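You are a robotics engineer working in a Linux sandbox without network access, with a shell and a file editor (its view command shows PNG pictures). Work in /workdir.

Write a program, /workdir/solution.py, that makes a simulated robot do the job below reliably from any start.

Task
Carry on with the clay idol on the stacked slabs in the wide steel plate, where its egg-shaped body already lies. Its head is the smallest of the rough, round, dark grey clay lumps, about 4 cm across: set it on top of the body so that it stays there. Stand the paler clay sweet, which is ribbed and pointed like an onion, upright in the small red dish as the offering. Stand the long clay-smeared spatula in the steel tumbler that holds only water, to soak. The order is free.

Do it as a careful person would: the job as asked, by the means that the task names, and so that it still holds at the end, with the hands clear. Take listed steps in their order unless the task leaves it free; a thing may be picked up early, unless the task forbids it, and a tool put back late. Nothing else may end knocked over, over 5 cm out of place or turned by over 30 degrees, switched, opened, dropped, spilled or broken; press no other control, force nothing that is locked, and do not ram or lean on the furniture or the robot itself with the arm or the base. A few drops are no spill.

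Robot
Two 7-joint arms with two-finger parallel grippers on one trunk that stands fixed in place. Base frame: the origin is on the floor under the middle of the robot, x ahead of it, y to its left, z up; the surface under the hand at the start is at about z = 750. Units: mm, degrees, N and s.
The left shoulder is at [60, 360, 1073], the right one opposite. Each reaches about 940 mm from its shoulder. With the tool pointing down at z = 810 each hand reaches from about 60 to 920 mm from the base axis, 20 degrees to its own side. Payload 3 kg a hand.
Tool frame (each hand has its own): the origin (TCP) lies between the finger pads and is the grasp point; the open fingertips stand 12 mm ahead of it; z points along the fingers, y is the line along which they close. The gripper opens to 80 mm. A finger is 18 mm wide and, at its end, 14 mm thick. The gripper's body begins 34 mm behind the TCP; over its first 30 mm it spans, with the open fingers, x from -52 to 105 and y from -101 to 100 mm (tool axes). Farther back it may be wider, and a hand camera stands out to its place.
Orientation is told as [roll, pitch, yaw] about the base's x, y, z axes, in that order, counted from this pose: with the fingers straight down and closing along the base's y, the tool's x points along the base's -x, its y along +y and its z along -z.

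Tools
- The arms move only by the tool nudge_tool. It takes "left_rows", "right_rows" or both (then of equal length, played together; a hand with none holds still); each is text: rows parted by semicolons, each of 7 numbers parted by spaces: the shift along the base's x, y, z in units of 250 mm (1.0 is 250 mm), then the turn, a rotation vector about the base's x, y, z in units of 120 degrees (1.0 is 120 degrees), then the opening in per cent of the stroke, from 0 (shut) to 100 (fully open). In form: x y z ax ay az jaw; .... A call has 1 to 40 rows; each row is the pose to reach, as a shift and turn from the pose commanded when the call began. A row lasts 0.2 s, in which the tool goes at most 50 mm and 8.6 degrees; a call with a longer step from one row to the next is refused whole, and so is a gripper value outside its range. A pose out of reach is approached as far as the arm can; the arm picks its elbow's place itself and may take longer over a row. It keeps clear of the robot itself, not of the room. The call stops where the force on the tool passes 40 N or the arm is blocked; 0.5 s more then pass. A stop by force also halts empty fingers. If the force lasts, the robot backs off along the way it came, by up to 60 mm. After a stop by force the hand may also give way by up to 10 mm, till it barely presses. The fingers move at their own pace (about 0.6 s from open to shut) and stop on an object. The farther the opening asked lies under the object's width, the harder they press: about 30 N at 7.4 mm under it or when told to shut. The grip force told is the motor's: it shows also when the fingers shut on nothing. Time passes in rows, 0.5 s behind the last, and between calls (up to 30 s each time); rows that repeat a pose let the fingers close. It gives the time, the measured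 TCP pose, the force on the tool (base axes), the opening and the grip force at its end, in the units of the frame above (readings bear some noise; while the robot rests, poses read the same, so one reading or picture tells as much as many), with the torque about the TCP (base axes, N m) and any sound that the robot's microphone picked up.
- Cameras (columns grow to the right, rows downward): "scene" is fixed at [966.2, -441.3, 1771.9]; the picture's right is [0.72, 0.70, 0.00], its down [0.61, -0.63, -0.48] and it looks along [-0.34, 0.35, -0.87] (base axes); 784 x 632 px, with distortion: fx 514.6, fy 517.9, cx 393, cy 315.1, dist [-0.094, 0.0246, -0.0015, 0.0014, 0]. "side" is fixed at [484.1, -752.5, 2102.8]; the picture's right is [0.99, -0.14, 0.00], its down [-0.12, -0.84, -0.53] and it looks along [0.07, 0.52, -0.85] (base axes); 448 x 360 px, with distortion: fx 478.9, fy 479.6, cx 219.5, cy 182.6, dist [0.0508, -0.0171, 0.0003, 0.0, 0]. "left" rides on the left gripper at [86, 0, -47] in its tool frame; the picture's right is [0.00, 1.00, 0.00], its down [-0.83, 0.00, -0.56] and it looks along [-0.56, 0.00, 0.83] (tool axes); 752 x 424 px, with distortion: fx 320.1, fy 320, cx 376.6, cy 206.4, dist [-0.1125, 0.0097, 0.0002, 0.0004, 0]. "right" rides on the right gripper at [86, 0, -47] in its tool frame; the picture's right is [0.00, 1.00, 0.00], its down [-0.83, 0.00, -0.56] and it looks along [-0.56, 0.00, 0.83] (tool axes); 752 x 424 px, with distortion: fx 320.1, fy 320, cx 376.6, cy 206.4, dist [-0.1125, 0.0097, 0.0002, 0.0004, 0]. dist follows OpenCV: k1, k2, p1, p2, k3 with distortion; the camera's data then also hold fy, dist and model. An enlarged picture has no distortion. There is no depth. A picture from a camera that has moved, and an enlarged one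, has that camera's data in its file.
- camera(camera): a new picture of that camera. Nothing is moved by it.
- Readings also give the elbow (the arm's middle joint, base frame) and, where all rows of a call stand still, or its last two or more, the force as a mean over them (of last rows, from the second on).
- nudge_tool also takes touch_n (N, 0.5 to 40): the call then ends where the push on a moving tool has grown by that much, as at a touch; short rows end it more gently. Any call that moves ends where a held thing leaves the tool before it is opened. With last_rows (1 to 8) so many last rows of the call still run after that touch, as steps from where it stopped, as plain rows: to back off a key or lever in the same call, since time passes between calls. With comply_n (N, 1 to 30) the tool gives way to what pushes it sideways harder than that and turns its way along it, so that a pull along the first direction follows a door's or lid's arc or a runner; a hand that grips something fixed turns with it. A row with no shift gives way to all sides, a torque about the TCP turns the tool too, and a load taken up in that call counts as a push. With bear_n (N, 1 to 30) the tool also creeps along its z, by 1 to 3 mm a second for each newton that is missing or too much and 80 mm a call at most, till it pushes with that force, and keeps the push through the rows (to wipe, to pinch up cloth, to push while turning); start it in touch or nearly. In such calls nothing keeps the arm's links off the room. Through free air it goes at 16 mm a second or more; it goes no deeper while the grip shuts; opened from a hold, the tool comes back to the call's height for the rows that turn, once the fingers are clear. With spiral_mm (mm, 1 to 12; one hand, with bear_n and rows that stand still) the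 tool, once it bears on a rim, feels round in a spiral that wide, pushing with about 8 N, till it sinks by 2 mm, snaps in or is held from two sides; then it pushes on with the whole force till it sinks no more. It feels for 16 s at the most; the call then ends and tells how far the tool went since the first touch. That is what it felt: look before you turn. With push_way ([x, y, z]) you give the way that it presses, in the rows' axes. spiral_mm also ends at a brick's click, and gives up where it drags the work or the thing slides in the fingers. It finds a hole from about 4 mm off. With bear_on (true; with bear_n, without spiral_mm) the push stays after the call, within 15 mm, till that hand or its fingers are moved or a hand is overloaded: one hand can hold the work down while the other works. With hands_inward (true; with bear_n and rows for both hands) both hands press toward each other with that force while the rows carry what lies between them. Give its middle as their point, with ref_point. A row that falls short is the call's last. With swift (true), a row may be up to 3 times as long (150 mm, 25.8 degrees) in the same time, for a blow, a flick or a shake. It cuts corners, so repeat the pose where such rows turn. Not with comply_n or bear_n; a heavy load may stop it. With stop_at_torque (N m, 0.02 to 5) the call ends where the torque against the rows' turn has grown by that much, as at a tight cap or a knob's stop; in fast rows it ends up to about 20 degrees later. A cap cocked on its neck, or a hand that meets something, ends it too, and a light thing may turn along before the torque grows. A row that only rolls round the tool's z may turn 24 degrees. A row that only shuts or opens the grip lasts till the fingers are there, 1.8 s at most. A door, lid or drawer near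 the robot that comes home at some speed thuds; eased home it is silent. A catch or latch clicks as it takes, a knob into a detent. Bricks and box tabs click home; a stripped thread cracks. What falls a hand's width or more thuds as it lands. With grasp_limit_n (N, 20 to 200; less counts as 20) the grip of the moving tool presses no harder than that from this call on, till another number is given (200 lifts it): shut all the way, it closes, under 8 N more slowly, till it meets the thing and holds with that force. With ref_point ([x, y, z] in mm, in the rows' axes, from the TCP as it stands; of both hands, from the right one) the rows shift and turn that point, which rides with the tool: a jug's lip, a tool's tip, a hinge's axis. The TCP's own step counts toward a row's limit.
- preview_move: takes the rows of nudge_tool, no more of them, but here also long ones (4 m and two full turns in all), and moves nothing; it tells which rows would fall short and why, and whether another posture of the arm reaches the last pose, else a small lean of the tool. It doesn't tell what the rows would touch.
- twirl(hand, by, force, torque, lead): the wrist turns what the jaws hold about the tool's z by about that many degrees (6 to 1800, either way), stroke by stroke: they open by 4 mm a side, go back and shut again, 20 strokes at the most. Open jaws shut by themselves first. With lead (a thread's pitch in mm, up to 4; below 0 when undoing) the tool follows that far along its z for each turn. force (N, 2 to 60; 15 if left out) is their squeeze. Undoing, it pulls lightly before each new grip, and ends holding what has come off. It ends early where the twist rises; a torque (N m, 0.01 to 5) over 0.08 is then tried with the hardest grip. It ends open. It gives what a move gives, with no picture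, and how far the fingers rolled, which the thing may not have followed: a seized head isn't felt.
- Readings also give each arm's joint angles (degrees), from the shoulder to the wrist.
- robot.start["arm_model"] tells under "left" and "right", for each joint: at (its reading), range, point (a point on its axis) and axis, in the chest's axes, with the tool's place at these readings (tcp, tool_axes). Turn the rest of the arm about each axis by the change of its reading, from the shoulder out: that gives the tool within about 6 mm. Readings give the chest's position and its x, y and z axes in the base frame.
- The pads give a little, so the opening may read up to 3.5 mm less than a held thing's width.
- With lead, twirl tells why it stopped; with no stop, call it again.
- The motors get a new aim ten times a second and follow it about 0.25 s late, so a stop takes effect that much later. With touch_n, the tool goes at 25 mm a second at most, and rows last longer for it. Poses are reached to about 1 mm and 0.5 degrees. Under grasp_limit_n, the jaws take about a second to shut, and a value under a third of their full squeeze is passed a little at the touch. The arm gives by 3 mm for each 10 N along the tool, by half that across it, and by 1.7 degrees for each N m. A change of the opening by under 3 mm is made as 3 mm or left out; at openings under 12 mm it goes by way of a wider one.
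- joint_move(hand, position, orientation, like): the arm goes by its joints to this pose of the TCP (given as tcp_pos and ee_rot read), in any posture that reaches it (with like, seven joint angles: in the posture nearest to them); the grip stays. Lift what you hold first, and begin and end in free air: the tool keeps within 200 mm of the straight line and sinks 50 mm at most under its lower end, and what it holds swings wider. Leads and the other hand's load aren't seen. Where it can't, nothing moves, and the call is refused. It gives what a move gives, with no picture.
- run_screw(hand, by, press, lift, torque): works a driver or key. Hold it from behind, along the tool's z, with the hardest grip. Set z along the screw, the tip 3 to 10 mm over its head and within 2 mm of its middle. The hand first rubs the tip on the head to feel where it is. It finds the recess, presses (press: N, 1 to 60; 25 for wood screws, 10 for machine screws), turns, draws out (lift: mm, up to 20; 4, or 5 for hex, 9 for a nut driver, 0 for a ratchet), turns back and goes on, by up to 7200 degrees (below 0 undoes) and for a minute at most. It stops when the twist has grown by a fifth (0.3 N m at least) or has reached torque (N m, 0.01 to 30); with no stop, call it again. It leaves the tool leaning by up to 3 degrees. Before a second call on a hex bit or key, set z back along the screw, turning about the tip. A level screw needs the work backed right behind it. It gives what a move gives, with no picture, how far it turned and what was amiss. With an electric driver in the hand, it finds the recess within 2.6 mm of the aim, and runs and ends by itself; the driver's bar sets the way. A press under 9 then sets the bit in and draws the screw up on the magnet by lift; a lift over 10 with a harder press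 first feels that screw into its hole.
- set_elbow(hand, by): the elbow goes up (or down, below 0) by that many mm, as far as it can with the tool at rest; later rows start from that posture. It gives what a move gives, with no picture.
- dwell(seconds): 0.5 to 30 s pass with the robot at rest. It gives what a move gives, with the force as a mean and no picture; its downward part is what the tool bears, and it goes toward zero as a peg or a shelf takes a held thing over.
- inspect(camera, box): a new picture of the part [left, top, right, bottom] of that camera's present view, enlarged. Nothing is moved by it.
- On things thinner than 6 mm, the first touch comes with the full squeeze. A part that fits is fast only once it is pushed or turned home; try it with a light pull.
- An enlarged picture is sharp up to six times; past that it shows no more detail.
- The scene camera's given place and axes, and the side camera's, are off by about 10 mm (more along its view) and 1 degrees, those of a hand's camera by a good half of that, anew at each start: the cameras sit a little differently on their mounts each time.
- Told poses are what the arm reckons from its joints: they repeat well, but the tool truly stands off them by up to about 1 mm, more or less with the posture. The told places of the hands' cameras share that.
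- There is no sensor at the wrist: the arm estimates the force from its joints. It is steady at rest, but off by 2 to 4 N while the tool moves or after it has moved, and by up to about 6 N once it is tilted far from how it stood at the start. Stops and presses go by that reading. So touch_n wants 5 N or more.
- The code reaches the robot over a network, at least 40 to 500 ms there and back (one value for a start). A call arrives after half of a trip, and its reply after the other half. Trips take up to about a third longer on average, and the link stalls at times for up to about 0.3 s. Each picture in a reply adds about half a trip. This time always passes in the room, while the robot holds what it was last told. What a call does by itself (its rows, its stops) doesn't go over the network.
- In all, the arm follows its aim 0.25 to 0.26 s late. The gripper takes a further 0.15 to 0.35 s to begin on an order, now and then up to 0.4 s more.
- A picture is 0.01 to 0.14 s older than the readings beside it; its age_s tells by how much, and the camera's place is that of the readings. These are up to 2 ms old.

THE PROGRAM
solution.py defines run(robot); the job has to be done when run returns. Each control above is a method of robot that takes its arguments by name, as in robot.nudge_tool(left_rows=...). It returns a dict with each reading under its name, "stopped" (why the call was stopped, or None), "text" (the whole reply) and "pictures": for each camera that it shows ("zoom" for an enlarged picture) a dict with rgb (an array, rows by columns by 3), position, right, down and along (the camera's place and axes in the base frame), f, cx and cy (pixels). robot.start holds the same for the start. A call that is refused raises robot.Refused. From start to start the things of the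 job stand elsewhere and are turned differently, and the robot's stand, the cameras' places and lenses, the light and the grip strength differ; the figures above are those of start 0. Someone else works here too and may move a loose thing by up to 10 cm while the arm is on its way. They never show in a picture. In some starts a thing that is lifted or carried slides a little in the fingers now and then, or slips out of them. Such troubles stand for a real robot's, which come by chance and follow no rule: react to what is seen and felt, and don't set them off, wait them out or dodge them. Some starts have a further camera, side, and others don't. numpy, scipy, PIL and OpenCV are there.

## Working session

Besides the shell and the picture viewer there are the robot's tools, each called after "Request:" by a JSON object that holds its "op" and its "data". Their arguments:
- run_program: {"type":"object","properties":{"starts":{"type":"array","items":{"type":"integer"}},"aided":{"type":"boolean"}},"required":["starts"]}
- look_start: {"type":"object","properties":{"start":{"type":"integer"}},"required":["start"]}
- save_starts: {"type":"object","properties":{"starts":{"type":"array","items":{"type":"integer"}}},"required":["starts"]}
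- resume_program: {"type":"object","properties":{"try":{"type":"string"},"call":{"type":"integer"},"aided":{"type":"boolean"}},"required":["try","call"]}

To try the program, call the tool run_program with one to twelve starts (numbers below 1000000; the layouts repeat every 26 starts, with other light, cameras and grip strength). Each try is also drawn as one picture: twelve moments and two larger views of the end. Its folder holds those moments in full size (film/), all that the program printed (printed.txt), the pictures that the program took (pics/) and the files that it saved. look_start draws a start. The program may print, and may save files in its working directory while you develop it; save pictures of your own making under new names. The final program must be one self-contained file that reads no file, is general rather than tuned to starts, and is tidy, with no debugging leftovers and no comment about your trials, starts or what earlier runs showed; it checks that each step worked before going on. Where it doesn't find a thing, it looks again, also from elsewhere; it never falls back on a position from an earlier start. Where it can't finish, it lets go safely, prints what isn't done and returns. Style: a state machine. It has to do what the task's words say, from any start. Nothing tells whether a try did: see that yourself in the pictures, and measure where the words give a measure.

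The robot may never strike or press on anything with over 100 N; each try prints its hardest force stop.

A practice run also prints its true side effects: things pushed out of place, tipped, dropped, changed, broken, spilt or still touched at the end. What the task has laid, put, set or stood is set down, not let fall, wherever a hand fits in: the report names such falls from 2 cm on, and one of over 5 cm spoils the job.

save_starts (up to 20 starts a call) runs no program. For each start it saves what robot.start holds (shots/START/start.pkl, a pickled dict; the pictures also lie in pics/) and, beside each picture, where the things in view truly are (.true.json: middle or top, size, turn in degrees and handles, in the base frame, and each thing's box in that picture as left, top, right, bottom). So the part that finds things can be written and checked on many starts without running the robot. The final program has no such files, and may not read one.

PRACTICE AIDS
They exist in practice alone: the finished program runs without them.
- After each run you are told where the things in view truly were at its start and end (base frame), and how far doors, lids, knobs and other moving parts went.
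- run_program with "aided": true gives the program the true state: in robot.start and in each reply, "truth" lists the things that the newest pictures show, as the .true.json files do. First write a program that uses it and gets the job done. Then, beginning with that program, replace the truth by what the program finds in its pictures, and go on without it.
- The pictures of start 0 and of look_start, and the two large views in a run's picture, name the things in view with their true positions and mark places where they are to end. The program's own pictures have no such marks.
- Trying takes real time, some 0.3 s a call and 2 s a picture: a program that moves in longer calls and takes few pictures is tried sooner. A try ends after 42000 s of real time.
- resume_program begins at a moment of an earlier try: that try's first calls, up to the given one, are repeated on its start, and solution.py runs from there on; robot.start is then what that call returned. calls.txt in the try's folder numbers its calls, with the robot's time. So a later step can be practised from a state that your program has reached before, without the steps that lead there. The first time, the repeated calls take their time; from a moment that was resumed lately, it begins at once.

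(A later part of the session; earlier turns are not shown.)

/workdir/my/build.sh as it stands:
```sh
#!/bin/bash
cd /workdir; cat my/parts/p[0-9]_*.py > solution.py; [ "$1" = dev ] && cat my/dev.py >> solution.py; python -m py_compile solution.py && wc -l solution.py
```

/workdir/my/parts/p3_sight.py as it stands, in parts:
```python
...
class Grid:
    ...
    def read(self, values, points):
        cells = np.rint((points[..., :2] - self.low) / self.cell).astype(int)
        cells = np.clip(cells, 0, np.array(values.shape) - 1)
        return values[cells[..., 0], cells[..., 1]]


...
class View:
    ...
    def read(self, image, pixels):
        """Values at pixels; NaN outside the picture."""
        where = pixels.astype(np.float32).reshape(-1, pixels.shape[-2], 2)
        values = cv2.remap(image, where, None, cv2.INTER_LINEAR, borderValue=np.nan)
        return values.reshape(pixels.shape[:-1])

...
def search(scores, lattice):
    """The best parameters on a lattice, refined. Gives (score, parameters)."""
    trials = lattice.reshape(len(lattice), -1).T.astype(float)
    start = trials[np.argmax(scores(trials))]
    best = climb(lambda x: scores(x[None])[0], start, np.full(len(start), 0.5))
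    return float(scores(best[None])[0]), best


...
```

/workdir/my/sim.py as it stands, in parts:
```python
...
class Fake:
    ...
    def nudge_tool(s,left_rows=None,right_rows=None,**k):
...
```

View /workdir/my/s139.png

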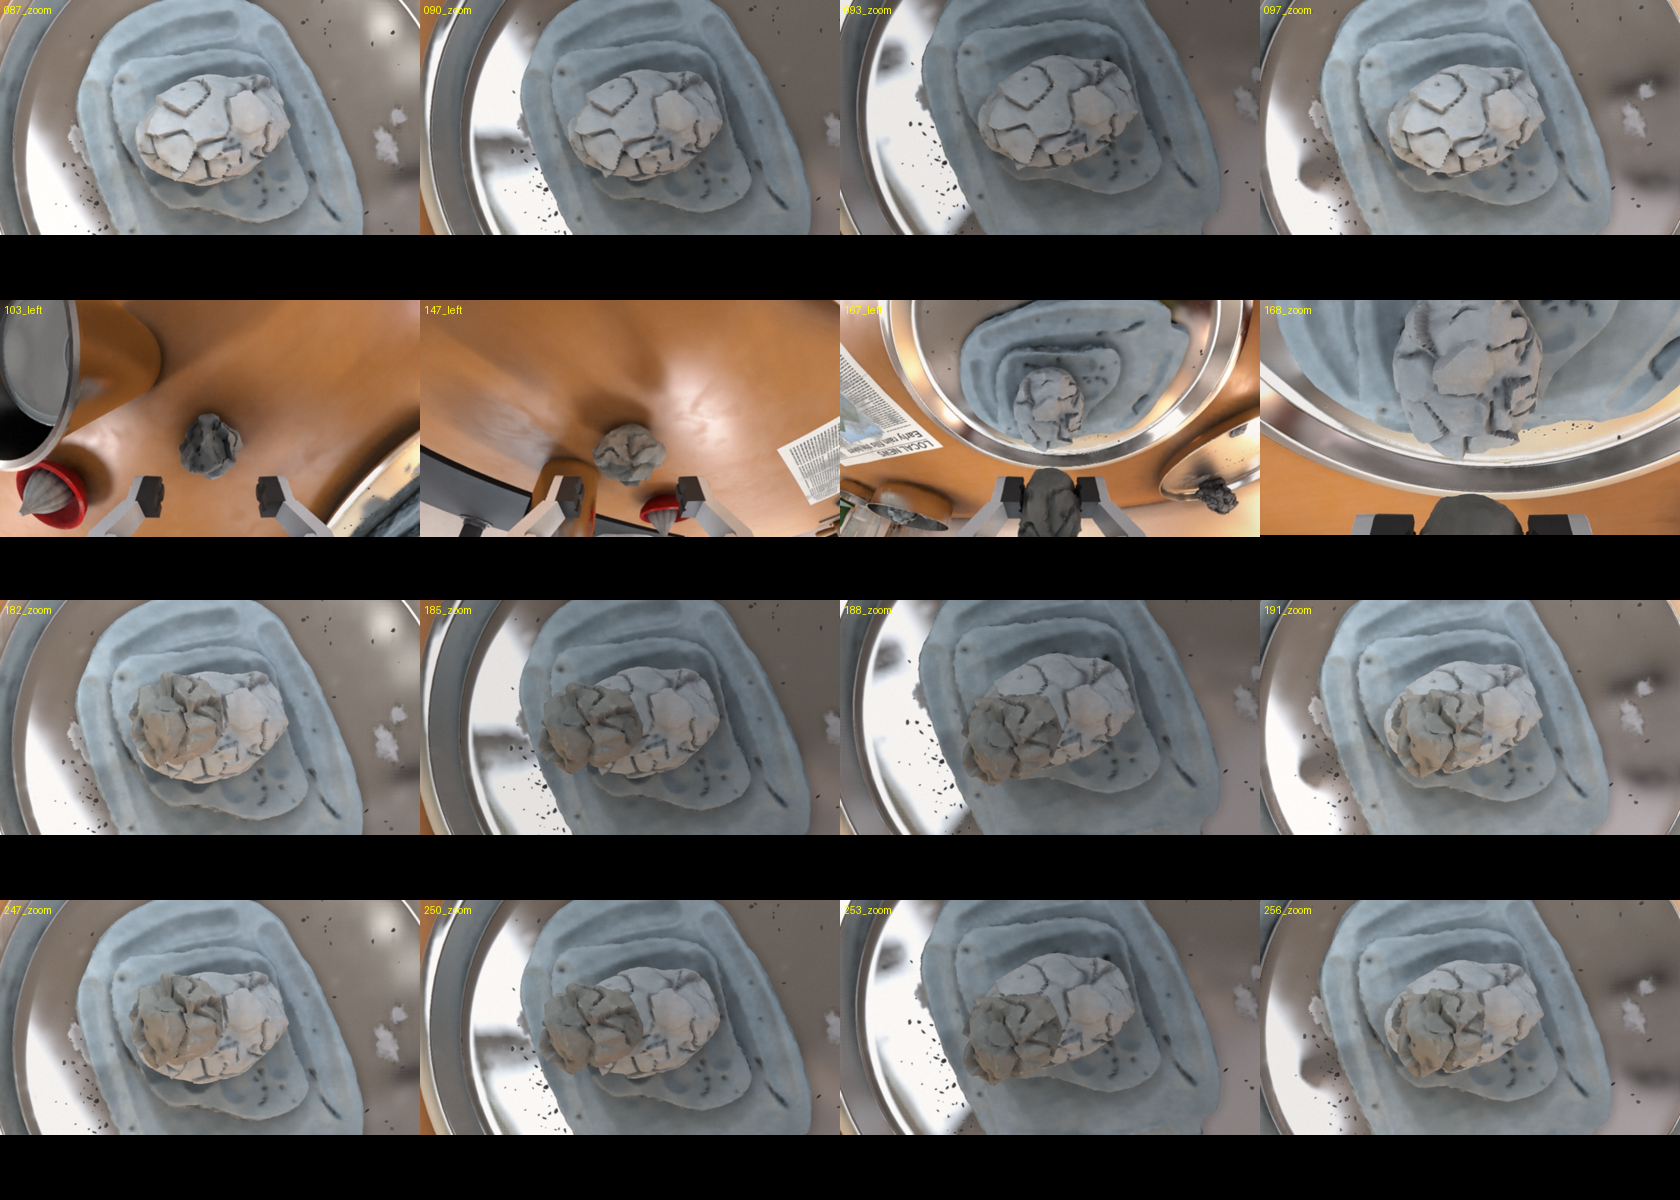

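```bash
cd /workdir && cp solution.py my/final_023.py && cat my/dev.py && my/build.sh dev
```

```text
# ---- dev hooks
import sys, pickle, traceback, time
HELD=[None,None]; TRUTH={}; SH=[]; ST=['']
NAMES=dict(head='small stock lump',sweet='dry clay modak',dish='red diya',tumbler='rinsing tumbler',spatula='clay spatula',body='clay ball',plate='wide steel plate',vase='tall vase')
def _c(t): return np.array(t.get('centre',t.get('top')),float)
def take_truth(r,rig=None):
    for x in r.get('truth') or []:
        o=TRUTH.get(x['name']); TRUTH[x['name']]=x
        if o and x['name'] in NAMES.values() and not (rig and any(len(h.load) for h in rig.hands) and x['name']==NAMES.get(HELD[0])) and np.linalg.norm(_c(o)-_c(x))>3: print('      T',x['name'],_c(o),'->',_c(x),x.get('yaw'),x.get('tilt'))
def _call(self,control,**a):
    r=getattr(self.robot,control)(**a); self.reply={**self.reply,**r}; take_truth(r,self)
    if control in('joint_move','nudge_tool'):
        h=a.get('hand') or ('left' if 'left_rows' in a else 'right')
        extra={k:v for k,v in a.items() if k in('touch_n','grasp_limit_n')}
        print('%.1f'%r['t'],control[:5],h,r[h+'_tcp_pos'],r[h+'_ee_rot'],'F',r[h+'_contact_force'],'w',r[h+'_width'],r[h+'_grip_force'],extra or '',('STOP '+r['stopped'][:150]) if r['stopped'] else '', np.round(r[h+'_joint angles']).astype(int) if control=='joint_move' else '')
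    for hand in self.hands:
        if len(hand.load) and HELD[0] and any(x['name']==NAMES[HELD[0]] for x in r.get('truth') or []):
            p=hand.measured().inverse().apply(_t(HELD[0]))
            if HELD[1] is None or np.linalg.norm(p-HELD[1])>2.5: print('      INHAND',HELD[0],p.round(1),'' if HELD[1] is None else 'SLID'); HELD[1]=p
    if 'sound' in r.get('text','').lower() or 'thud' in r.get('text',''): print('   SOUND',r['text'][-200:].replace('\n',' '))
    return r['stopped']
Rig.call=_call
_view=Hand.view
def view_(self,picture):
    v=_view(self,picture); pic=dict(picture); pic['png']=cv2.imencode('.png',pic.pop('rgb')[:,:,::-1])[1]
    key='zoom' if sys._getframe(1).f_code.co_name=='zoom' else ''; f=sys._getframe(2); tag=[]
    while f and len(tag)<3: tag.append(f.f_code.co_name); f=f.f_back
    SH.append(dict(tag='<'.join(tag),zoom=key=='zoom',side=self.side,pic=pic,pose=tuple(v.tool),width=v.width,blockers=v.blockers,table=self.table,mount=self.mount,truth=dict(TRUTH),t=self.rig.reply['t'])); print('   pic',len(SH)-1,self.side,key,tag[0]); return v
Hand.view=view_
def _err(n,pose):
    t=TRUTH.get(NAMES[n])
    if not t: return ''
    if n=='spatula': return np.round([*(pose.apply([102,0,0])-_c(t))[:2],(bearing(pose.axes[:,0])-t['yaw']+180)%360-180],1)
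    return np.round((pose.apply([0,0,22 if n=='sweet' else 0])-_c(t))[:2],1),round(tilt(pose.axes[:,2])),t.get('tilt')
_note=Scene.note
def note_(self,n,pose): _note(self,n,pose); print('   NOTE',n,pose.place.round(),'err',_err(n,pose))
Scene.note=note_
def _log(name,show):
    f=globals()[name]
    def g(*a,**k):
        r=f(*a,**k); print('   ',name,show(r,*a)); return r
    globals()[name]=g
def _t(n): return _c(TRUTH[NAMES[n]]) if NAMES[n] in TRUTH else np.zeros(3)
_log('find_mount',lambda r,*a:(round(r[0],2),r[1].round(1))); _log('find_bounds',lambda r,*a:r); _log('find_plate',lambda r,*a:(round(r[0],2),(r[1]-_t('plate'))[:2].round()))
_log('find_vase',lambda r,*a:None if r is None else (r-_t('vase'))[:2].round()); _log('ribs',lambda r,*a:(round(r[0],3),r[1].round()))
_log('scan',lambda r,v,s,*a:([k for k in SHAPES if SHAPES[k] is s],[(round(m,2),*p.place[:2].round().astype(int).tolist()) for m,p in r]))
_log('find_summit',lambda r,*a:((r.top-at(_t('body'),0)).round(1),r.area,round(bearing(r.lengthwise))))
_log('find_again',lambda r,v,s:(round(r[0],2),r[1].round(1),'err',(s.top+r[1]-_t('body'))[:2].round(1)))
_log('find_change',lambda r,*a:(round(r[0],3),(r[1]-_t('head'))[:2].round())); _log('leaning_handle',lambda r,*a:round(r,2))
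_log('raised_area',lambda r,*a:r); _log('rim_shine',lambda r,*a:round(r,2)); _log('find_slide',lambda r,a,b,g:(round(r[0],2),(r[1].apply([207,0,19])-g.apply([207,0,19])).round(1)))
for _n in('calibrate','seek','give_up','find_target','survey','choose','approach','straighten','push','grasp','deliver','lay_down','verify','recover','review','finish'):
    def _w(f):
        def g(self):
            if f.__name__=='grasp': HELD[:]=[self.plan.errand.name,None]
            print('STATE',f.__name__,(self.plan.errand.name,self.plan.hand.side,self.plan.purpose) if self.plan else '','cpu %.0f'%time.process_time()); sys.stdout.flush(); return f(self)
        g.__name__=f.__name__; return g
    setattr(Job,_n,_w(getattr(Job,_n)))
def run(robot):
    out=sys.stdout; sys.stdout=open('log.txt','w')
    try: take_truth(robot.start); Job(robot).run()
    except Exception: traceback.print_exc(file=sys.stdout)
    finally:
        sys.stdout.close(); sys.stdout=out; pickle.dump(SH,open('shots.pkl','wb'))
        for l in open('log.txt'):
            if l.startswith(('setback','not done','Traceback')) or 'Error' in l: print(l.strip()[:110])
2181 solution.py
```

Request:
{"op": "run_program", "data": {"starts": [139,150], "aided": true}}

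```text
start 139: the program ran to its end; ended at 287 s after 182 calls; force stops 0; side effects: none; picture: runs/024_start139/film.png
truly, at the start (base frame, mm): small stock lump middle [395.0, -20.0, 766.0]; clay ball middle [680.0, 56.0, 797.0]; dry clay modak middle [344.0, 276.0, 772.0], turned 13.0 degrees; red diya top [331.0, -155.0, 756.0], turned 35.0 degrees; clay spatula middle [397.0, 477.0, 765.0], turned 97.0 degrees; rinsing tumbler middle [304.0, -22.0, 799.0], turned -53.0 degrees; string lights lead middle [378.0, 585.0, 1170.0]; yellow flower bunch middle [759.0, 471.0, 1105.0], turned -90.0 degrees; string lights plug middle [300.0, 585.0, 1110.0], turned 0.0 degrees; socket switch middle [300.0, 583.0, 1022.0], turned to 8.0 degrees (shut -8.0, open 8.0); tall vase middle [759.0, 488.0, 963.0], turned -90.0 degrees; small steel bowl middle [618.0, 348.0, 768.0], turned -90.0 degrees; newspaper sheet middle [625.0, -295.0, 750.0], its own corners [[482.0, -142.0, 750.0], [498.0, -462.0, 751.0], [768.0, -448.0, 750.0], [751.0, -128.0, 751.0]], 100% lying open; small clay slab middle [680.0, 56.0, 774.0]; large clay slab middle [682.0, 74.0, 761.0]; wide steel plate middle [671.0, 75.0, 759.0], turned -90.0 degrees
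truly, at the end (base frame, mm): small stock lump middle [679.0, 58.0, 834.0]; clay ball middle [680.0, 56.0, 796.0]; dry clay modak middle [329.0, -153.0, 778.0], turned -31.0 degrees; red diya top [331.0, -155.0, 756.0], turned 35.0 degrees; clay spatula middle [286.0, -3.0, 846.0], turned -43.0 degrees; rinsing tumbler middle [304.0, -22.0, 799.0], turned -53.0 degrees; string lights lead middle [378.0, 585.0, 1170.0]; string lights plug middle [300.0, 585.0, 1110.0], turned 0.0 degrees; yellow flower bunch middle [759.0, 471.0, 1105.0], turned -90.0 degrees; socket switch middle [300.0, 583.0, 1022.0], turned to 8.0 degrees (shut -8.0, open 8.0)
truly, parts that move: socket switch turns from -8 (shut) to 8 (open) degrees: 8 at the start, 8 to 8 on the way, 8 at the end; wheel head turns from 0 (shut) to 360 (open) degrees: 0 at the start, 0 to 0 on the way, 0 at the end

start 150: the program ran to its end; ended at 298 s after 186 calls; force stops 0; side effects: none; picture: runs/024_start150/film.png
truly, at the start (base frame, mm): small stock lump middle [445.0, -70.0, 766.0]; clay ball middle [730.0, 6.0, 797.0]; dry clay modak middle [497.0, 246.0, 772.0], turned -52.0 degrees; red diya top [397.0, -313.0, 756.0], turned 28.0 degrees; clay spatula middle [337.0, 236.0, 765.0], turned 169.0 degrees; rinsing tumbler middle [460.0, 3.0, 799.0], turned -112.0 degrees; yellow flower bunch middle [809.0, 421.0, 1105.0], turned -90.0 degrees; tall vase middle [809.0, 438.0, 963.0], turned -90.0 degrees; small steel bowl middle [668.0, 298.0, 768.0], turned -90.0 degrees; string lights lead middle [428.0, 535.0, 1170.0]; string lights plug middle [350.0, 535.0, 1110.0], turned 0.0 degrees; socket switch middle [350.0, 533.0, 1022.0], turned to 8.0 degrees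 (shut -8.0, open 8.0); newspaper sheet middle [675.0, -345.0, 750.0], its own corners [[532.0, -192.0, 750.0], [548.0, -512.0, 751.0], [818.0, -498.0, 750.0], [801.0, -178.0, 751.0]], 100% lying open; clay scrap middle [868.0, 259.0, 757.0]; red lamp dish middle [397.0, -313.0, 762.0], turned 28.0 degrees; large clay slab middle [732.0, 24.0, 761.0]
truly, at the end (base frame, mm): small stock lump middle [729.0, 7.0, 833.0]; clay ball middle [730.0, 6.0, 796.0]; dry clay modak middle [395.0, -313.0, 778.0], turned -97.0 degrees; red diya top [397.0, -313.0, 756.0], turned 28.0 degrees; clay spatula middle [433.0, 5.0, 846.0], turned 4.0 degrees; rinsing tumbler middle [460.0, 3.0, 799.0], turned -112.0 degrees; string lights lead middle [428.0, 535.0, 1170.0]; string lights plug middle [350.0, 535.0, 1110.0], turned 0.0 degrees; socket switch middle [350.0, 533.0, 1022.0], turned to 8.0 degrees (shut -8.0, open 8.0); yellow flower bunch middle [809.0, 421.0, 1105.0], turned -90.0 degrees
truly, parts that move: socket switch turns from -8 (shut) to 8 (open) degrees: 8 at the start, 8 to 8 on the way, 8 at the end; left table drawer slides from 0 (shut) to 320 (open) mm: 0 at the start, 0 to 0 on the way, 0 at the end; wheel head turns from 0 (shut) to 360 (open) degrees: 0 at the start, 0 to 0 on the way, 0 at the end
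```

```bash
cd /workdir && python - <<'E'
import glob,re
for f in sorted(glob.glob('runs/02[0124]_start*/log.txt')):
    L=open(f).read().split('\n'); i=0
    while i<len(L):
        if L[i].startswith("STATE grasp ('head'"):
            s=[]; j=i+1
            while not L[j].startswith('STATE') and not L[j].startswith('setback'):
                m=re.search(r"\] w ([\d.]+) ([-\d.]+) (\{.*\})?",L[j])
                if m: s.append(('' if m.group(3) else 'r')+m.group(1)+'/'+m.group(2))
                j+=1
            print(f[5:17],' '.join(s),L[j][:40] if L[j].startswith('setb') else '')
        i+=1
E
sed -n 60,135p runs/023_start150/calls.txt | tr '\n' ';'; ls runs/023_start150/pics | grep png | tr '\n' ' '
```

```text
020_start104 45.9/2.6 43.4/5.4 r43.1/5.6 r43.1/5.6 r43.1/5.5 r43.1/5.7 
020_start105 46.0/0.0 41.5/5.7 r41.5/5.7 r41.3/5.4 r41.3/5.3 r41.3/5.2 
020_start106 44.7/0.0 41.9/0.3 39.3/0.0 35.4/0.3 33.8/7.7 r33.8/6.9 r33.8/6.9 r33.8/7.2 r33.8/7.2 
020_start107 45.9/0.2 42.9/3.1 40.7/6.2 r40.7/7.3 r40.3/6.4 r40.3/6.4 r40.3/6.2 
020_start108 45.4/0.4 42.4/2.3 40.3/4.9 r40.3/4.5 37.2/6.6 r37.2/6.1 r37.2/6.2 r37.2/6.4 r37.2/6.6 
020_start109 45.0/0.0 42.1/0.1 34.9/11.3 r38.5/0.0 36.2/1.2 34.7/7.3 r34.7/7.3 r34.7/7.8 r34.7/7.9 r34.7/7.3 
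020_start110 45.5/0.1 42.5/1.9 40.0/5.5 r40.0/5.0 r40.0/5.1 r40.0/5.2 r40.0/5.3 
020_start111 44.4/4.8 35.9/12.3 r41.7/0.1 38.8/0.0 37.1/4.9 r37.1/4.5 34.2/10.4 r34.0/9.8 r33.8/9.3 r33.8/9.7 r33.8/9.2 
020_start112 45.1/0.0 43.0/2.2 40.6/7.1 r40.6/6.2 r40.3/6.5 r40.3/6.0 r40.3/6.0 
020_start113 44.7/0.4 42.6/2.7 38.0/2.1 35.6/0.2 34.1/9.9 r34.1/10.0 r33.8/9.0 r33.8/9.9 r33.8/9.3 
020_start114 44.8/0.0 42.0/0.1 40.1/2.5 38.2/6.9 r38.2/6.7 r37.8/7.0 r37.8/6.5 r37.8/7.0 
020_start115 45.0/0.3 41.8/4.6 39.5/2.9 36.6/5.5 r36.6/5.6 r36.6/5.6 r36.6/5.2 r36.6/5.4 
021_start116 45.0/0.2 42.0/0.1 40.0/2.3 38.0/6.8 r38.0/6.0 r37.8/5.9 r37.8/5.7 r37.8/5.9 
021_start117 45.8/2.3 43.7/6.2 r43.4/6.0 r43.4/5.7 r43.4/6.2 r43.4/5.9 
021_start118 46.2/0.0 41.3/5.2 r41.3/5.7 r41.3/5.3 r41.3/5.0 r41.3/5.9 
021_start119 44.7/0.3 42.0/4.1 39.0/0.1 35.1/4.7 34.5/9.3 r34.5/9.4 r34.5/9.0 r34.5/9.1 r34.5/8.6 
021_start120 45.1/0.3 41.6/5.2 r41.6/4.5 40.0/7.4 r40.0/7.5 r39.7/7.2 r39.7/6.4 r39.7/7.3 
021_start121 45.1/0.1 42.1/0.5 40.2/2.5 38.1/6.8 r38.1/7.3 r37.8/6.6 r37.8/7.2 r37.8/6.6 
021_start122 45.0/0.0 42.5/2.0 40.0/5.9 r40.0/6.2 r40.0/5.3 r39.6/5.3 r39.6/6.2 
021_start123 46.2/0.0 42.2/0.0 38.3/5.7 r38.3/5.8 r38.3/5.5 r38.3/5.7 r38.3/5.7 
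021_start124 44.7/0.1 41.7/0.4 39.5/2.6 37.0/7.9 r37.0/7.7 r36.8/7.3 r36.8/8.3 r36.8/7.4 
021_start125 46.0/0.3 41.3/5.8 r41.3/5.9 r41.1/5.6 r41.1/5.4 r41.1/5.1 
021_start126 44.7/0.3 42.2/4.0 40.0/3.9 37.1/6.0 r37.1/5.2 r37.1/4.9 r37.1/5.5 r37.1/5.9 
021_start127 46.1/2.7 42.3/7.5 r41.1/2.2 40.5/4.8 38.2/8.6 r38.1/8.3 r37.9/7.9 r37.9/7.9 r37.9/7.9 
022_start128 45.6/0.1 42.2/0.1 39.4/0.0 35.7/1.1 34.3/8.4 r34.3/8.6 r34.3/8.2 r34.3/8.4 r34.3/8.5 
022_start129 45.2/0.0 42.3/0.8 33.3/14.6 r39.1/0.0 36.2/0.0 33.7/5.7 r33.7/5.8 r33.7/5.3 r33.7/6.0 r33.7/5.8 
022_start130 45.8/0.0 42.6/3.2 40.3/6.7 r40.3/6.6 r40.1/6.0 r40.1/6.2 r40.1/6.4 
022_start131 44.8/0.2 43.1/3.4 40.6/6.0 r40.6/5.5 r40.3/6.0 r40.3/6.2 r40.3/5.7 
022_start132 44.8/0.1 41.8/0.0 38.8/5.5 r38.8/4.8 36.8/9.1 r36.8/8.8 r36.8/8.8 r36.8/8.1 r36.8/8.3 
022_start133 44.6/5.2 r44.6/5.2 r44.6/4.5 r44.6/4.5 r44.6/4.1 
022_start134 44.7/0.1 42.0/4.7 39.9/7.3 r39.9/7.0 r39.8/6.9 r39.8/7.1 r39.8/6.7 
022_start135 44.8/0.0 41.9/0.2 39.7/3.1 37.5/8.1 r37.5/7.4 r37.3/7.1 r37.3/7.0 r37.3/7.1 
022_start136 46.2/0.5 41.5/5.4 r41.5/5.7 r41.4/5.0 r41.4/5.1 r41.4/5.2 
022_start137 45.8/3.2 43.2/6.1 r43.2/6.4 r43.2/6.1 r43.2/6.0 r43.2/6.4 
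022_start138 45.1/0.1 41.2/3.9 40.3/5.8 r40.3/6.5 r40.3/6.0 r40.3/6.0 r40.3/6.4 
022_start145 45.0/0.0 41.8/5.4 r41.8/5.2 r41.8/4.0 r41.8/5.0 r41.8/4.7 
024_start139 46.5/0.1 40.9/4.3 38.9/0.1 35.8/0.1 33.3/3.2 30.5/5.1 r30.5/4.6 r30.5/4.8 r30.5/4.3 r30.5/4.1 
024_start150 46.7/0.1 40.9/0.0 38.6/3.2 35.4/0.0 32.5/0.5 30.7/8.6 r30.7/8.7 r30.7/9.0 r30.7/9.1 r30.7/8.5 
60 106.4 s camera;61 108.3 s nudge_tool;62 108.5 s camera;63 110.4 s nudge_tool;64 110.6 s camera;65 112.5 s nudge_tool;66 112.7 s camera;67 116.3 s joint_move;68 117.8 s nudge_tool;69 118.1 s camera;70 118.4 s inspect;71 120.3 s nudge_tool;72 120.7 s camera;73 121.0 s inspect;74 122.9 s nudge_tool;75 123.1 s camera;76 123.5 s inspect;77 125.3 s nudge_tool;78 125.5 s camera;79 125.9 s inspect;80 129.0 s nudge_tool;81 131.5 s joint_move;82 133.7 s joint_move;83 135.8 s joint_move;84 136.1 s camera;85 141.2 s nudge_tool;86 141.4 s camera;87 144.2 s nudge_tool;88 145.5 s nudge_tool;89 146.4 s nudge_tool;90 147.8 s nudge_tool;91 149.8 s nudge_tool;92 151.2 s nudge_tool;93 152.6 s nudge_tool;94 153.2 s nudge_tool;95 154.5 s nudge_tool;96 155.9 s nudge_tool;97 158.0 s nudge_tool;98 160.9 s dwell;99 163.0 s joint_move;100 163.2 s camera;101 165.6 s joint_move;102 166.8 s joint_move;103 167.0 s camera;104 169.6 s joint_move;105 169.8 s camera;106 172.0 s joint_move;107 172.3 s camera;108 174.9 s joint_move;109 175.1 s camera;110 181.9 s joint_move;111 184.4 s joint_move;112 184.7 s camera;113 185.1 s inspect;114 187.8 s nudge_tool;115 189.7 s joint_move;116 191.5 s joint_move;117 191.8 s camera;118 196.7 s nudge_tool;119 197.0 s camera;120 199.7 s nudge_tool;121 201.2 s nudge_tool;122 202.5 s nudge_tool;123 204.0 s nudge_tool;124 205.8 s nudge_tool;125 207.2 s nudge_tool;126 208.6 s nudge_tool;127 210.0 s nudge_tool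;128 211.3 s nudge_tool;129 213.3 s nudge_tool;130 216.7 s joint_move;131 220.0 s joint_move;132 222.8 s joint_move;133 225.5 s nudge_tool;134 225.8 s camera;135 226.1 s inspect;000_left.png 000_right.png 000_scene.png 000_side.png 003_left.png 006_left.png 009_right.png 012_right.png 014_right.png 016_left.png 019_right.png 021_left.png 024_left.png 028_left.png 029_zoom.png 033_right.png 034_zoom.png 039_right.png 042_right.png 052_right.png 055_right.png 067_right.png 068_zoom.png 075_left.png 078_left.png 080_left.png 082_left.png 086_left.png 087_zoom.png 089_left.png 090_zoom.png 093_left.png 094_zoom.png 096_left.png 097_zoom.png 103_right.png 106_right.png 122_right.png 126_left.png 128_right.png 130_left.png 132_left.png 136_right.png 137_zoom.png 142_right.png 144_right.png 162_right.png 163_zoom.png 179_left.png 180_zoom.png 182_left.png 183_zoom.png 185_left.png 186_zoom.png 188_left.png 189_zoom.png 194_left.png 196_left.png 200_left.png 205_left.png 210_left.png 214_left.png 225_left.png 227_left.png 230_left.png 232_left.png 235_right.png 236_zoom.png 242_left.png 243_zoom.png 245_left.png 246_zoom.png 248_left.png 249_zoom.png 251_left.png 252_zoom.png 
```

```bash
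cd /workdir && sed -n 420,655p solution.py
```

```text
        for batch in (order[k:k + 40] for k in range(0, len(order), 40)):
            seeds = [np.vstack([self.chain.seeds(ways[k].poses[0].place), self.posture]) for k in batch]
            which = np.repeat(batch, len(seeds[0]))
            goals = stack([ways[k].poses[0] for k in which])
            first, reached = self.chain.solve(np.vstack(seeds), goals, 24)
            first, which = first[reached], which[reached]
            free = self.clearance(first, setting._replace(ignore=(), target=())) >= FREE_AIR
            first, which = first[free], which[free]
            if not len(first):
                continue
            q, strain = first, self.chain.strain(first)
            stages = [stack(poses) for poses in zip(*(ways[k].poses for k in which))]
            for start, end in zip(stages, stages[1:]):
                q, gap = self.follow(q, start, end, setting)
                strain = np.where(gap >= 0, np.maximum(strain, self.chain.strain(q)), np.inf)
            total = costs[which] + strain + 0.15 * np.abs(first - self.posture).sum(axis=1)
            best = np.argsort(total)[:np.isfinite(total).sum()]
            for k in best[np.sort(np.unique(which[best], return_index=True)[1])]:
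                yield ways[which[k]], first[k]

    def can_do(self, ways, setting=Setting()):
        return next(self.rank(ways, setting), None) is not None

    def can_glide(self, poses, setting=Setting(), slack=2):
        q = self.posture[None]
        for start, end in zip([self.pose, *poses], poses):
            q, gap = self.follow(q, stack([start]), stack([end]), setting)
            if gap[0] < -slack:
                return False
        return True

    def margins(self, q, careful):
        """Clearances for swings, in columns.

        A load might slip, so it is kept over the table and away from the open tumbler and, when
        careful, also low and off the clutter.
        """
        columns = [self.clearance(q, floor=SWING_FLOOR)]
        if len(self.load):
            tcp = self.chain.poses(q).place
            columns.append(tcp[:, 0] - self.room.edge - 15)
            for x, y, radius, *_ in self.room.posts.get("tumbler", []):
                columns.append(np.hypot(tcp[:, 0] - x, tcp[:, 1] - y) - radius)
            if careful:
                columns.append(CARRY_CEILING - tcp[:, 2])
                columns.append(self.room.clutter_gaps(tcp * [1, 1, 0], 0) + WAY_CLEAR)
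        return np.stack(columns, axis=1)

    def route(self, goal, careful):
        """Postures that lead to the goal through free air by plain joint moves, or None."""
        ends = np.array([self.posture, goal])
        end_margins = self.margins(ends, careful)

        def allowed(q):
            away = np.abs(q[:, None] - ends).max(axis=2, keepdims=True)
            needed = np.minimum((end_margins - 2 + 40 * away).min(axis=1), WAY_CLEAR)
            return (self.margins(q, careful) >= needed).all(axis=1)

        def free(a, b):
            return allowed(np.linspace(a, b, int(np.abs(b - a).max() / 0.03) + 2)).all()

        if free(*ends):
            return [goal]
        line = np.linspace(*ends, 7)
        level = Pose(np.linspace(*self.chain.poses(ends).place, 7), self.chain.poses(line).axes)
        shifts = [(0, 0, z) for z in (30, 70, 130, 220)]
        shifts += [(x, y, 40) for x in (-160, -80, 0, 80, 160) for y in (-80, 0, 80)]
        near = [self.chain.solve(line, level.shifted(np.array(by)), 12)[0] for by in shifts]
        dice = np.random.default_rng(0)
        far = line[dice.integers(7, size=500)] + dice.normal(0, 0.5, (500, 7))
        nodes = np.clip(np.vstack([*near, far]), *self.chain.limits.T)
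        nodes = np.vstack([ends, nodes[allowed(nodes)][:220]])
        costs = np.linalg.norm((nodes[:, None] - nodes) * [1, 1.3, 1, 1, 0.6, 0.6, 0.3], axis=2) + 0.2
        tried = set()
        for _ in range(400):
            previous = dijkstra(costs, indices=0, return_predecessors=True)[1]
            path = [1]
            while path[0] > 0:
                path.insert(0, previous[path[0]])
            if path[0] < 0:
                break
            for a, b in zip(path, path[1:]):
                if (a, b) not in tried and not free(nodes[a], nodes[b]):
                    costs[a, b] = costs[b, a] = np.inf
                    break
                tried.add((a, b))
            else:
                return list(nodes[path[1:]])
        return None

    # moving

    def try_to_go(self, ways, setting=Setting()):
        """Swing to the first pose of the best way that can be reached. Gives that way, or None."""
        for _, (way, posture) in zip(range(6), self.rank(ways, setting)):
            if self.travel(posture):
                return way
        return None

    def go(self, ways, setting=Setting()):
        """The same with the other arm out of the way; this has to succeed."""
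        self.other.park()
        way = self.try_to_go(ways, setting)
        if way is None:
            raise Setback(f"the {self.side} arm finds no free way")
        return way

    def travel(self, goal):
        for _ in range(3):
            path = self.route(goal, careful=True) if len(self.load) else None
            path = path or self.route(goal, careful=False)
            if not path:
                return False
            if all(self.swing(posture) for posture in path):
                return True
        return False

    def swing(self, goal):
        """Go to a posture in a straight line of the joints. Tells whether it got there."""
        start = self.posture
        parts = int(np.abs(goal - start).max() / np.radians(75)) + 1
        for posture in np.linspace(start, goal, parts + 1)[1:]:
            pose = self.chain.pose(posture)
            angles = Rotation.from_matrix(pose.axes @ FINGERS_DOWN).as_euler("xyz", degrees=True)
            try:
                stopped = self.rig.call("joint_move", hand=self.side, position=pose.place.tolist(),
                                        orientation=angles.tolist(), like=np.degrees(posture).tolist())
            except self.rig.robot.Refused:
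                return False
            self.pose = self.measured() if stopped else pose
            if stopped:
                raise Setback(stopped)
            if np.linalg.norm(self.body()[0] - self.body(posture)[0], axis=1).max() > 45:
                return False
        return True

    def glide(self, pose=None, opening=None, pace=25.0, rest=0, **limits):
        """Move the tool in a straight line, by `pace` mm a row. Gives the reason of a stop."""
        pose = self.pose if pose is None else pose
        self.opening = self.opening if opening is None else float(np.clip(opening, 0, 80))
        shift = pose.place - self.pose.place
        twist = Rotation.from_matrix(pose.axes @ self.pose.axes.T).as_rotvec(degrees=True)
        count = min(int(max(np.linalg.norm(shift) / pace, np.linalg.norm(twist) / 6)) + 1, 40 - rest)
        shares = [k / count for k in range(1, count + 1)] + [1.0] * rest
        rows = [(*shift * s / 250, *twist * s / 120, self.opening / 0.8) for s in shares]
        text = "; ".join(" ".join(f"{value:.5f}" for value in row) for row in rows)
        stopped = self.rig.call("nudge_tool", **{f"{self.side}_rows": text}, **limits)
        if not stopped and np.linalg.norm(self.measured().place - pose.place) > 7:
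            stopped = f"the {self.side} arm falls short"
        self.pose = self.measured() if stopped else pose
        return stopped

    def move(self, pose, **options):
        """A straight move that has to reach its end."""
        stopped = self.glide(pose, **options)
        if stopped:
            raise Setback(stopped)

    def creep(self, pose):
        """The same among things: slowly, and only as far as nothing is touched."""
        self.move(pose, pace=5, touch_n=TOUCH)

    def withdraw(self, along):
        """Draw back along the fingers, then rise till the hand is above the loose things."""
        carried = self.carried()
        for distance in (along, along / 2, 0):
            back = self.pose.backed(distance)
            lowest = (back.apply(carried[:, :3])[:, 2] - carried[:, 3]).min()
            poses = [back, back.shifted(max(SWING_FLOOR + FREE_AIR + 4 - lowest, 0) * UP)]
            if not distance or self.can_glide(poses, Setting(ignore=tuple(self.room.posts)), slack=6):
                for pose in poses:
                    if np.linalg.norm(pose.place - self.pose.place) > 1:
                        self.move(pose, pace=15)
                return

    def park(self):
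        """Fold the arm up over its own shoulder, out of the other one's way."""
        if np.abs(self.posture - PARKED).max() < 0.1 or self.travel(PARKED):
            return
        if not (self.other.travel(PARKED) and self.travel(PARKED)):
            raise Setback(f"the {self.side} arm cannot get out of the way")

    # seeing

    def look(self):
        self.rig.call("camera", camera=self.side)
        picture = self.rig.reply["pictures"][self.side]
        self.table = table_colour(picture["rgb"]) or self.table
        if self.table is None:
            raise Setback("the table is not in sight")
        return self.view(picture)

    def zoom(self, view, point, radius):
        """An enlarged picture of what lies within a radius of the point."""
        half = radius * view.scale(point) * np.array([1.77, 1.0])
        size = np.array(view.rgb.shape[1::-1])
        half *= min(1.0, (size / 2 / half).min())
        middle = np.clip(view.pixels(point), half, size - half)
        box = [int(value) for value in (*middle - half, *middle + half)]
        self.rig.call("inspect", camera=self.side, box=box)
        return self.view(self.rig.reply["pictures"]["zoom"])

    def view(self, picture):
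        tool = self.measured()
        own = np.vstack([finger_balls(self.width) + [0, 0, 0, 3], self.load + [0, 0, 0, 7]])
        blockers = np.vstack([np.c_[tool.apply(own[:, :3]), own[:, 3]], np.c_[self.other.body()]])
        view = View(picture, tool, self.width, blockers, self.table)
        if self.mount is not None:
            view.seat(self.mount)
        return view


class Rig:
    """The robot's controls, its latest readings and the room."""

    def __init__(self, robot):
        self.robot = robot
        self.reply = robot.start
        self.room = Room()
        self.left, self.right = Hand(self, "left"), Hand(self, "right")
        self.left.other, self.right.other = self.right, self.left
        self.hands = (self.left, self.right)
        # Till the wall has been seen, the left arm keeps to the room that it takes now or folded.
        widest = max((centres[:, 1] + radii).max() for centres, radii in map(self.left.body, (None, PARKED)))
        self.room.wall = widest + WALL_FITTINGS + WAY_CLEAR

    def call(self, control, **arguments):
        self.reply = {**self.reply, **getattr(self.robot, control)(**arguments)}
        return self.reply["stopped"]

    def nearest_first(self, point):
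        return sorted(self.hands, key=lambda hand: apart(hand.chain.shoulder, point))


# --------------------------------------------------------------------------- pictures
```

```bash
cd /workdir
grep -n -A10 "STATE grasp ('head'" runs/024_start139/log.txt | cut -c1-170; grep -n -B3 "STATE grasp ('head'" runs/024_start139/log.txt | cut -c1-170; sed -n 80,94p runs/024_start139/calls.txt | tr '\n' ';'; echo; grep -A10 -B2 "STATE grasp ('head'" runs/024_start150/log.txt | cut -c1-170;  sed -n 84,98p runs/024_start150/calls.txt | tr '\n' ';'; echo; grep -h -A2 "STATE grasp ('s" runs/024_start1*/log.txt | cut -c1-170
```

```text
135:STATE grasp ('head', 'left', 'deliver') cpu 22
136-132.9 nudge left [396.7, -19.4, 768.4] [0.3, 20.1, -44.8] F [-1.1, -0.9, 0.9] w 46.5 0.1 {'grasp_limit_n': 20}  
137-134.2 nudge left [396.6, -19.5, 768.6] [0.3, 20.1, -44.8] F [-1.3, -1.2, 1.2] w 40.9 4.3 {'grasp_limit_n': 20}  
138-135.8 nudge left [396.9, -19.8, 769.1] [0.3, 20.1, -44.8] F [-0.3, -0.2, 1.1] w 38.9 0.1 {'grasp_limit_n': 20} STOP stopped in row 1 (left hand): the held thing left 
139-137.1 nudge left [396.9, -19.8, 769.2] [0.3, 20.0, -44.8] F [-0.2, -0.2, 1.2] w 35.8 0.1 {'grasp_limit_n': 20}  
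140-138.5 nudge left [396.9, -19.9, 769.5] [0.3, 20.1, -44.8] F [-0.4, -0.4, 1.3] w 33.3 3.2 {'grasp_limit_n': 20}  
141-139.9 nudge left [396.9, -19.8, 769.4] [0.3, 20.0, -44.8] F [0.2, -0.2, 1.5] w 30.5 5.1 {'grasp_limit_n': 20}  
142-141.0 nudge left [396.9, -19.8, 769.4] [0.3, 20.0, -44.8] F [0.3, 0.0, 1.5] w 30.5 4.6   
143-142.3 nudge left [396.9, -19.6, 781.5] [0.2, 20.0, -44.8] F [1.4, -0.7, 0.5] w 30.5 4.8   
144-      INHAND head [-0.8 -0.2  1.3] 
145-143.4 nudge left [403.9, -27.4, 809.8] [0.2, 20.0, -44.8] F [2.2, -1.1, 0.1] w 30.5 4.3   
132-    scan (['tumbler'], [(-1.0, 325, -28)])
133-   NOTE head [397. -19. 750.] err (array([1.8, 0.8]), 0, None)
134-131.6 nudge left [396.9, -19.0, 768.3] [0.3, 20.1, -44.8] F [-1.0, -1.0, 0.7] w 56.3 0.1 {'touch_n': 8.0}  
135:STATE grasp ('head', 'left', 'deliver') cpu 22
80 121.9 s nudge_tool;81 124.5 s joint_move;82 124.6 s camera;83 128.9 s nudge_tool;84 129.1 s camera;85 131.6 s nudge_tool;86 132.9 s nudge_tool;87 134.2 s nudge_tool;88 135.8 s nudge_tool;89 137.1 s nudge_tool;90 138.5 s nudge_tool;91 139.9 s nudge_tool;92 141.0 s nudge_tool;93 142.3 s nudge_tool;94 143.4 s nudge_tool;
   NOTE head [445. -68. 750.] err (array([-0.1,  1.7]), 0, None)
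137.4 nudge right [444.1, -68.3, 768.3] [0.3, 42.0, -74.7] F [-1.3, 1.3, 3.7] w 56.0 0.1 {'touch_n': 8.0}  
STATE grasp ('head', 'right', 'deliver') cpu 23
138.8 nudge right [444.9, -68.0, 768.4] [0.3, 42.0, -74.7] F [-1.6, 0.3, 2.9] w 46.7 0.1 {'grasp_limit_n': 20}  
140.5 nudge right [444.9, -68.0, 768.4] [0.3, 42.0, -74.7] F [-1.7, 0.2, 2.5] w 40.9 0.0 {'grasp_limit_n': 20}  
141.9 nudge right [444.8, -68.0, 768.5] [0.3, 42.0, -74.7] F [-2.2, 0.3, 3.1] w 38.6 3.2 {'grasp_limit_n': 20}  
143.7 nudge right [445.0, -67.8, 769.1] [0.4, 42.0, -74.7] F [-0.9, -0.2, 2.2] w 35.4 0.0 {'grasp_limit_n': 20} STOP stopped in row 1 (right hand): the held thing left th
145.1 nudge right [445.0, -67.8, 769.2] [0.4, 42.0, -74.7] F [-0.8, -0.4, 2.2] w 32.5 0.5 {'grasp_limit_n': 20}  
146.9 nudge right [445.0, -67.8, 769.3] [0.4, 42.0, -74.7] F [-0.9, -0.3, 2.5] w 30.7 8.6 {'grasp_limit_n': 20}  
148.1 nudge right [445.0, -67.8, 769.3] [0.4, 42.0, -74.6] F [-0.9, -0.3, 2.4] w 30.7 8.7   
149.4 nudge right [444.9, -67.7, 781.2] [0.4, 42.0, -74.6] F [-3.2, -0.2, 0.9] w 30.7 9.0   
      INHAND head [-3.1 -0.5  0.1] 
150.8 nudge right [449.7, -87.3, 803.7] [0.4, 42.0, -74.6] F [0.4, 3.0, -0.8] w 30.7 9.1   
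84 129.5 s camera;85 134.4 s nudge_tool;86 134.7 s camera;87 137.4 s nudge_tool;88 138.8 s nudge_tool;89 140.5 s nudge_tool;90 141.9 s nudge_tool;91 143.7 s nudge_tool;92 145.1 s nudge_tool;93 146.9 s nudge_tool;94 148.1 s nudge_tool;95 149.4 s nudge_tool;96 150.8 s nudge_tool;97 152.8 s nudge_tool;98 155.9 s joint_move;
STATE grasp ('sweet', 'left', 'deliver') cpu 12
58.3 nudge left [343.4, 276.5, 771.5] [-0.2, 0.0, 14.8] F [-0.2, 1.2, 0.5] w 37.5 22.2 {'grasp_limit_n': 25}  
59.5 nudge left [344.2, 276.7, 783.6] [-0.2, 0.0, 14.8] F [-1.2, -1.3, -1.8] w 37.5 22.6   
--
STATE grasp ('spatula', 'left', 'deliver') cpu 28
198.8 nudge left [401.0, 431.1, 767.9] [-0.1, 34.8, -83.4] F [-0.1, -0.2, 3.2] w 12.6 38.8 {'grasp_limit_n': 45}  
   pic 45 left  close
--
STATE grasp ('sweet', 'right', 'deliver') cpu 14
58.0 nudge right [496.9, 245.3, 771.0] [-0.1, 0.0, 45.0] F [-2.0, 1.7, 0.6] w 37.1 23.0 {'grasp_limit_n': 25}  
59.3 nudge right [497.3, 245.2, 783.2] [-0.1, 0.1, 45.0] F [-1.9, 0.9, -1.2] w 37.1 22.9   
--
STATE grasp ('spatula', 'left', 'deliver') cpu 30
216.9 nudge left [384.4, 226.9, 767.9] [0.0, 35.2, -11.1] F [-1.0, 0.2, 2.8] w 12.8 39.7 {'grasp_limit_n': 45}  
   pic 45 left  close
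```

```bash
cd /workdir && cat > solution.py <<'E'
def run(robot):
    S='left'
    last=[robot.start['t']]
    def j(w,n=1,**k):
        r=robot.nudge_tool(**{S+'_rows':'; '.join(['0 0 0 0 0 0 %.4f'%(w/0.8)]*n)},**k)
        print('%.1f>%.1f/%.1f(%.1f)%s'%(w,r[S+'_width'],r[S+'_grip_force'],r['t']-last[0],'S' if r['stopped'] else ''),end=' '); last[0]=r['t']
        return r
    print('free, limit 20')
    for w in (80,69,65.9,62.8,59.7,56.6,53.5,50.4,47.3,53.3,49.3,55.3,48.3,54.3,52.3,51.3,50.3,49.3): j(w,grasp_limit_n=20)
    print('\nfree, limit 200')
    for w in (80,69,65.9,62.8,59.7,56.6,53.5,50.4,47.3,53.3,49.3,55.3,48.3,54.3,52.3,51.3,50.3,49.3): j(w,grasp_limit_n=200)
    print('\ncontact, limit 200')
    for w in (44,43,42,41,40,39,38):
        j(w+3.1); j(w); j(w); print('|',end=' ')
        j(w+6.2)
        print()
E
```

```text
(no output)
```

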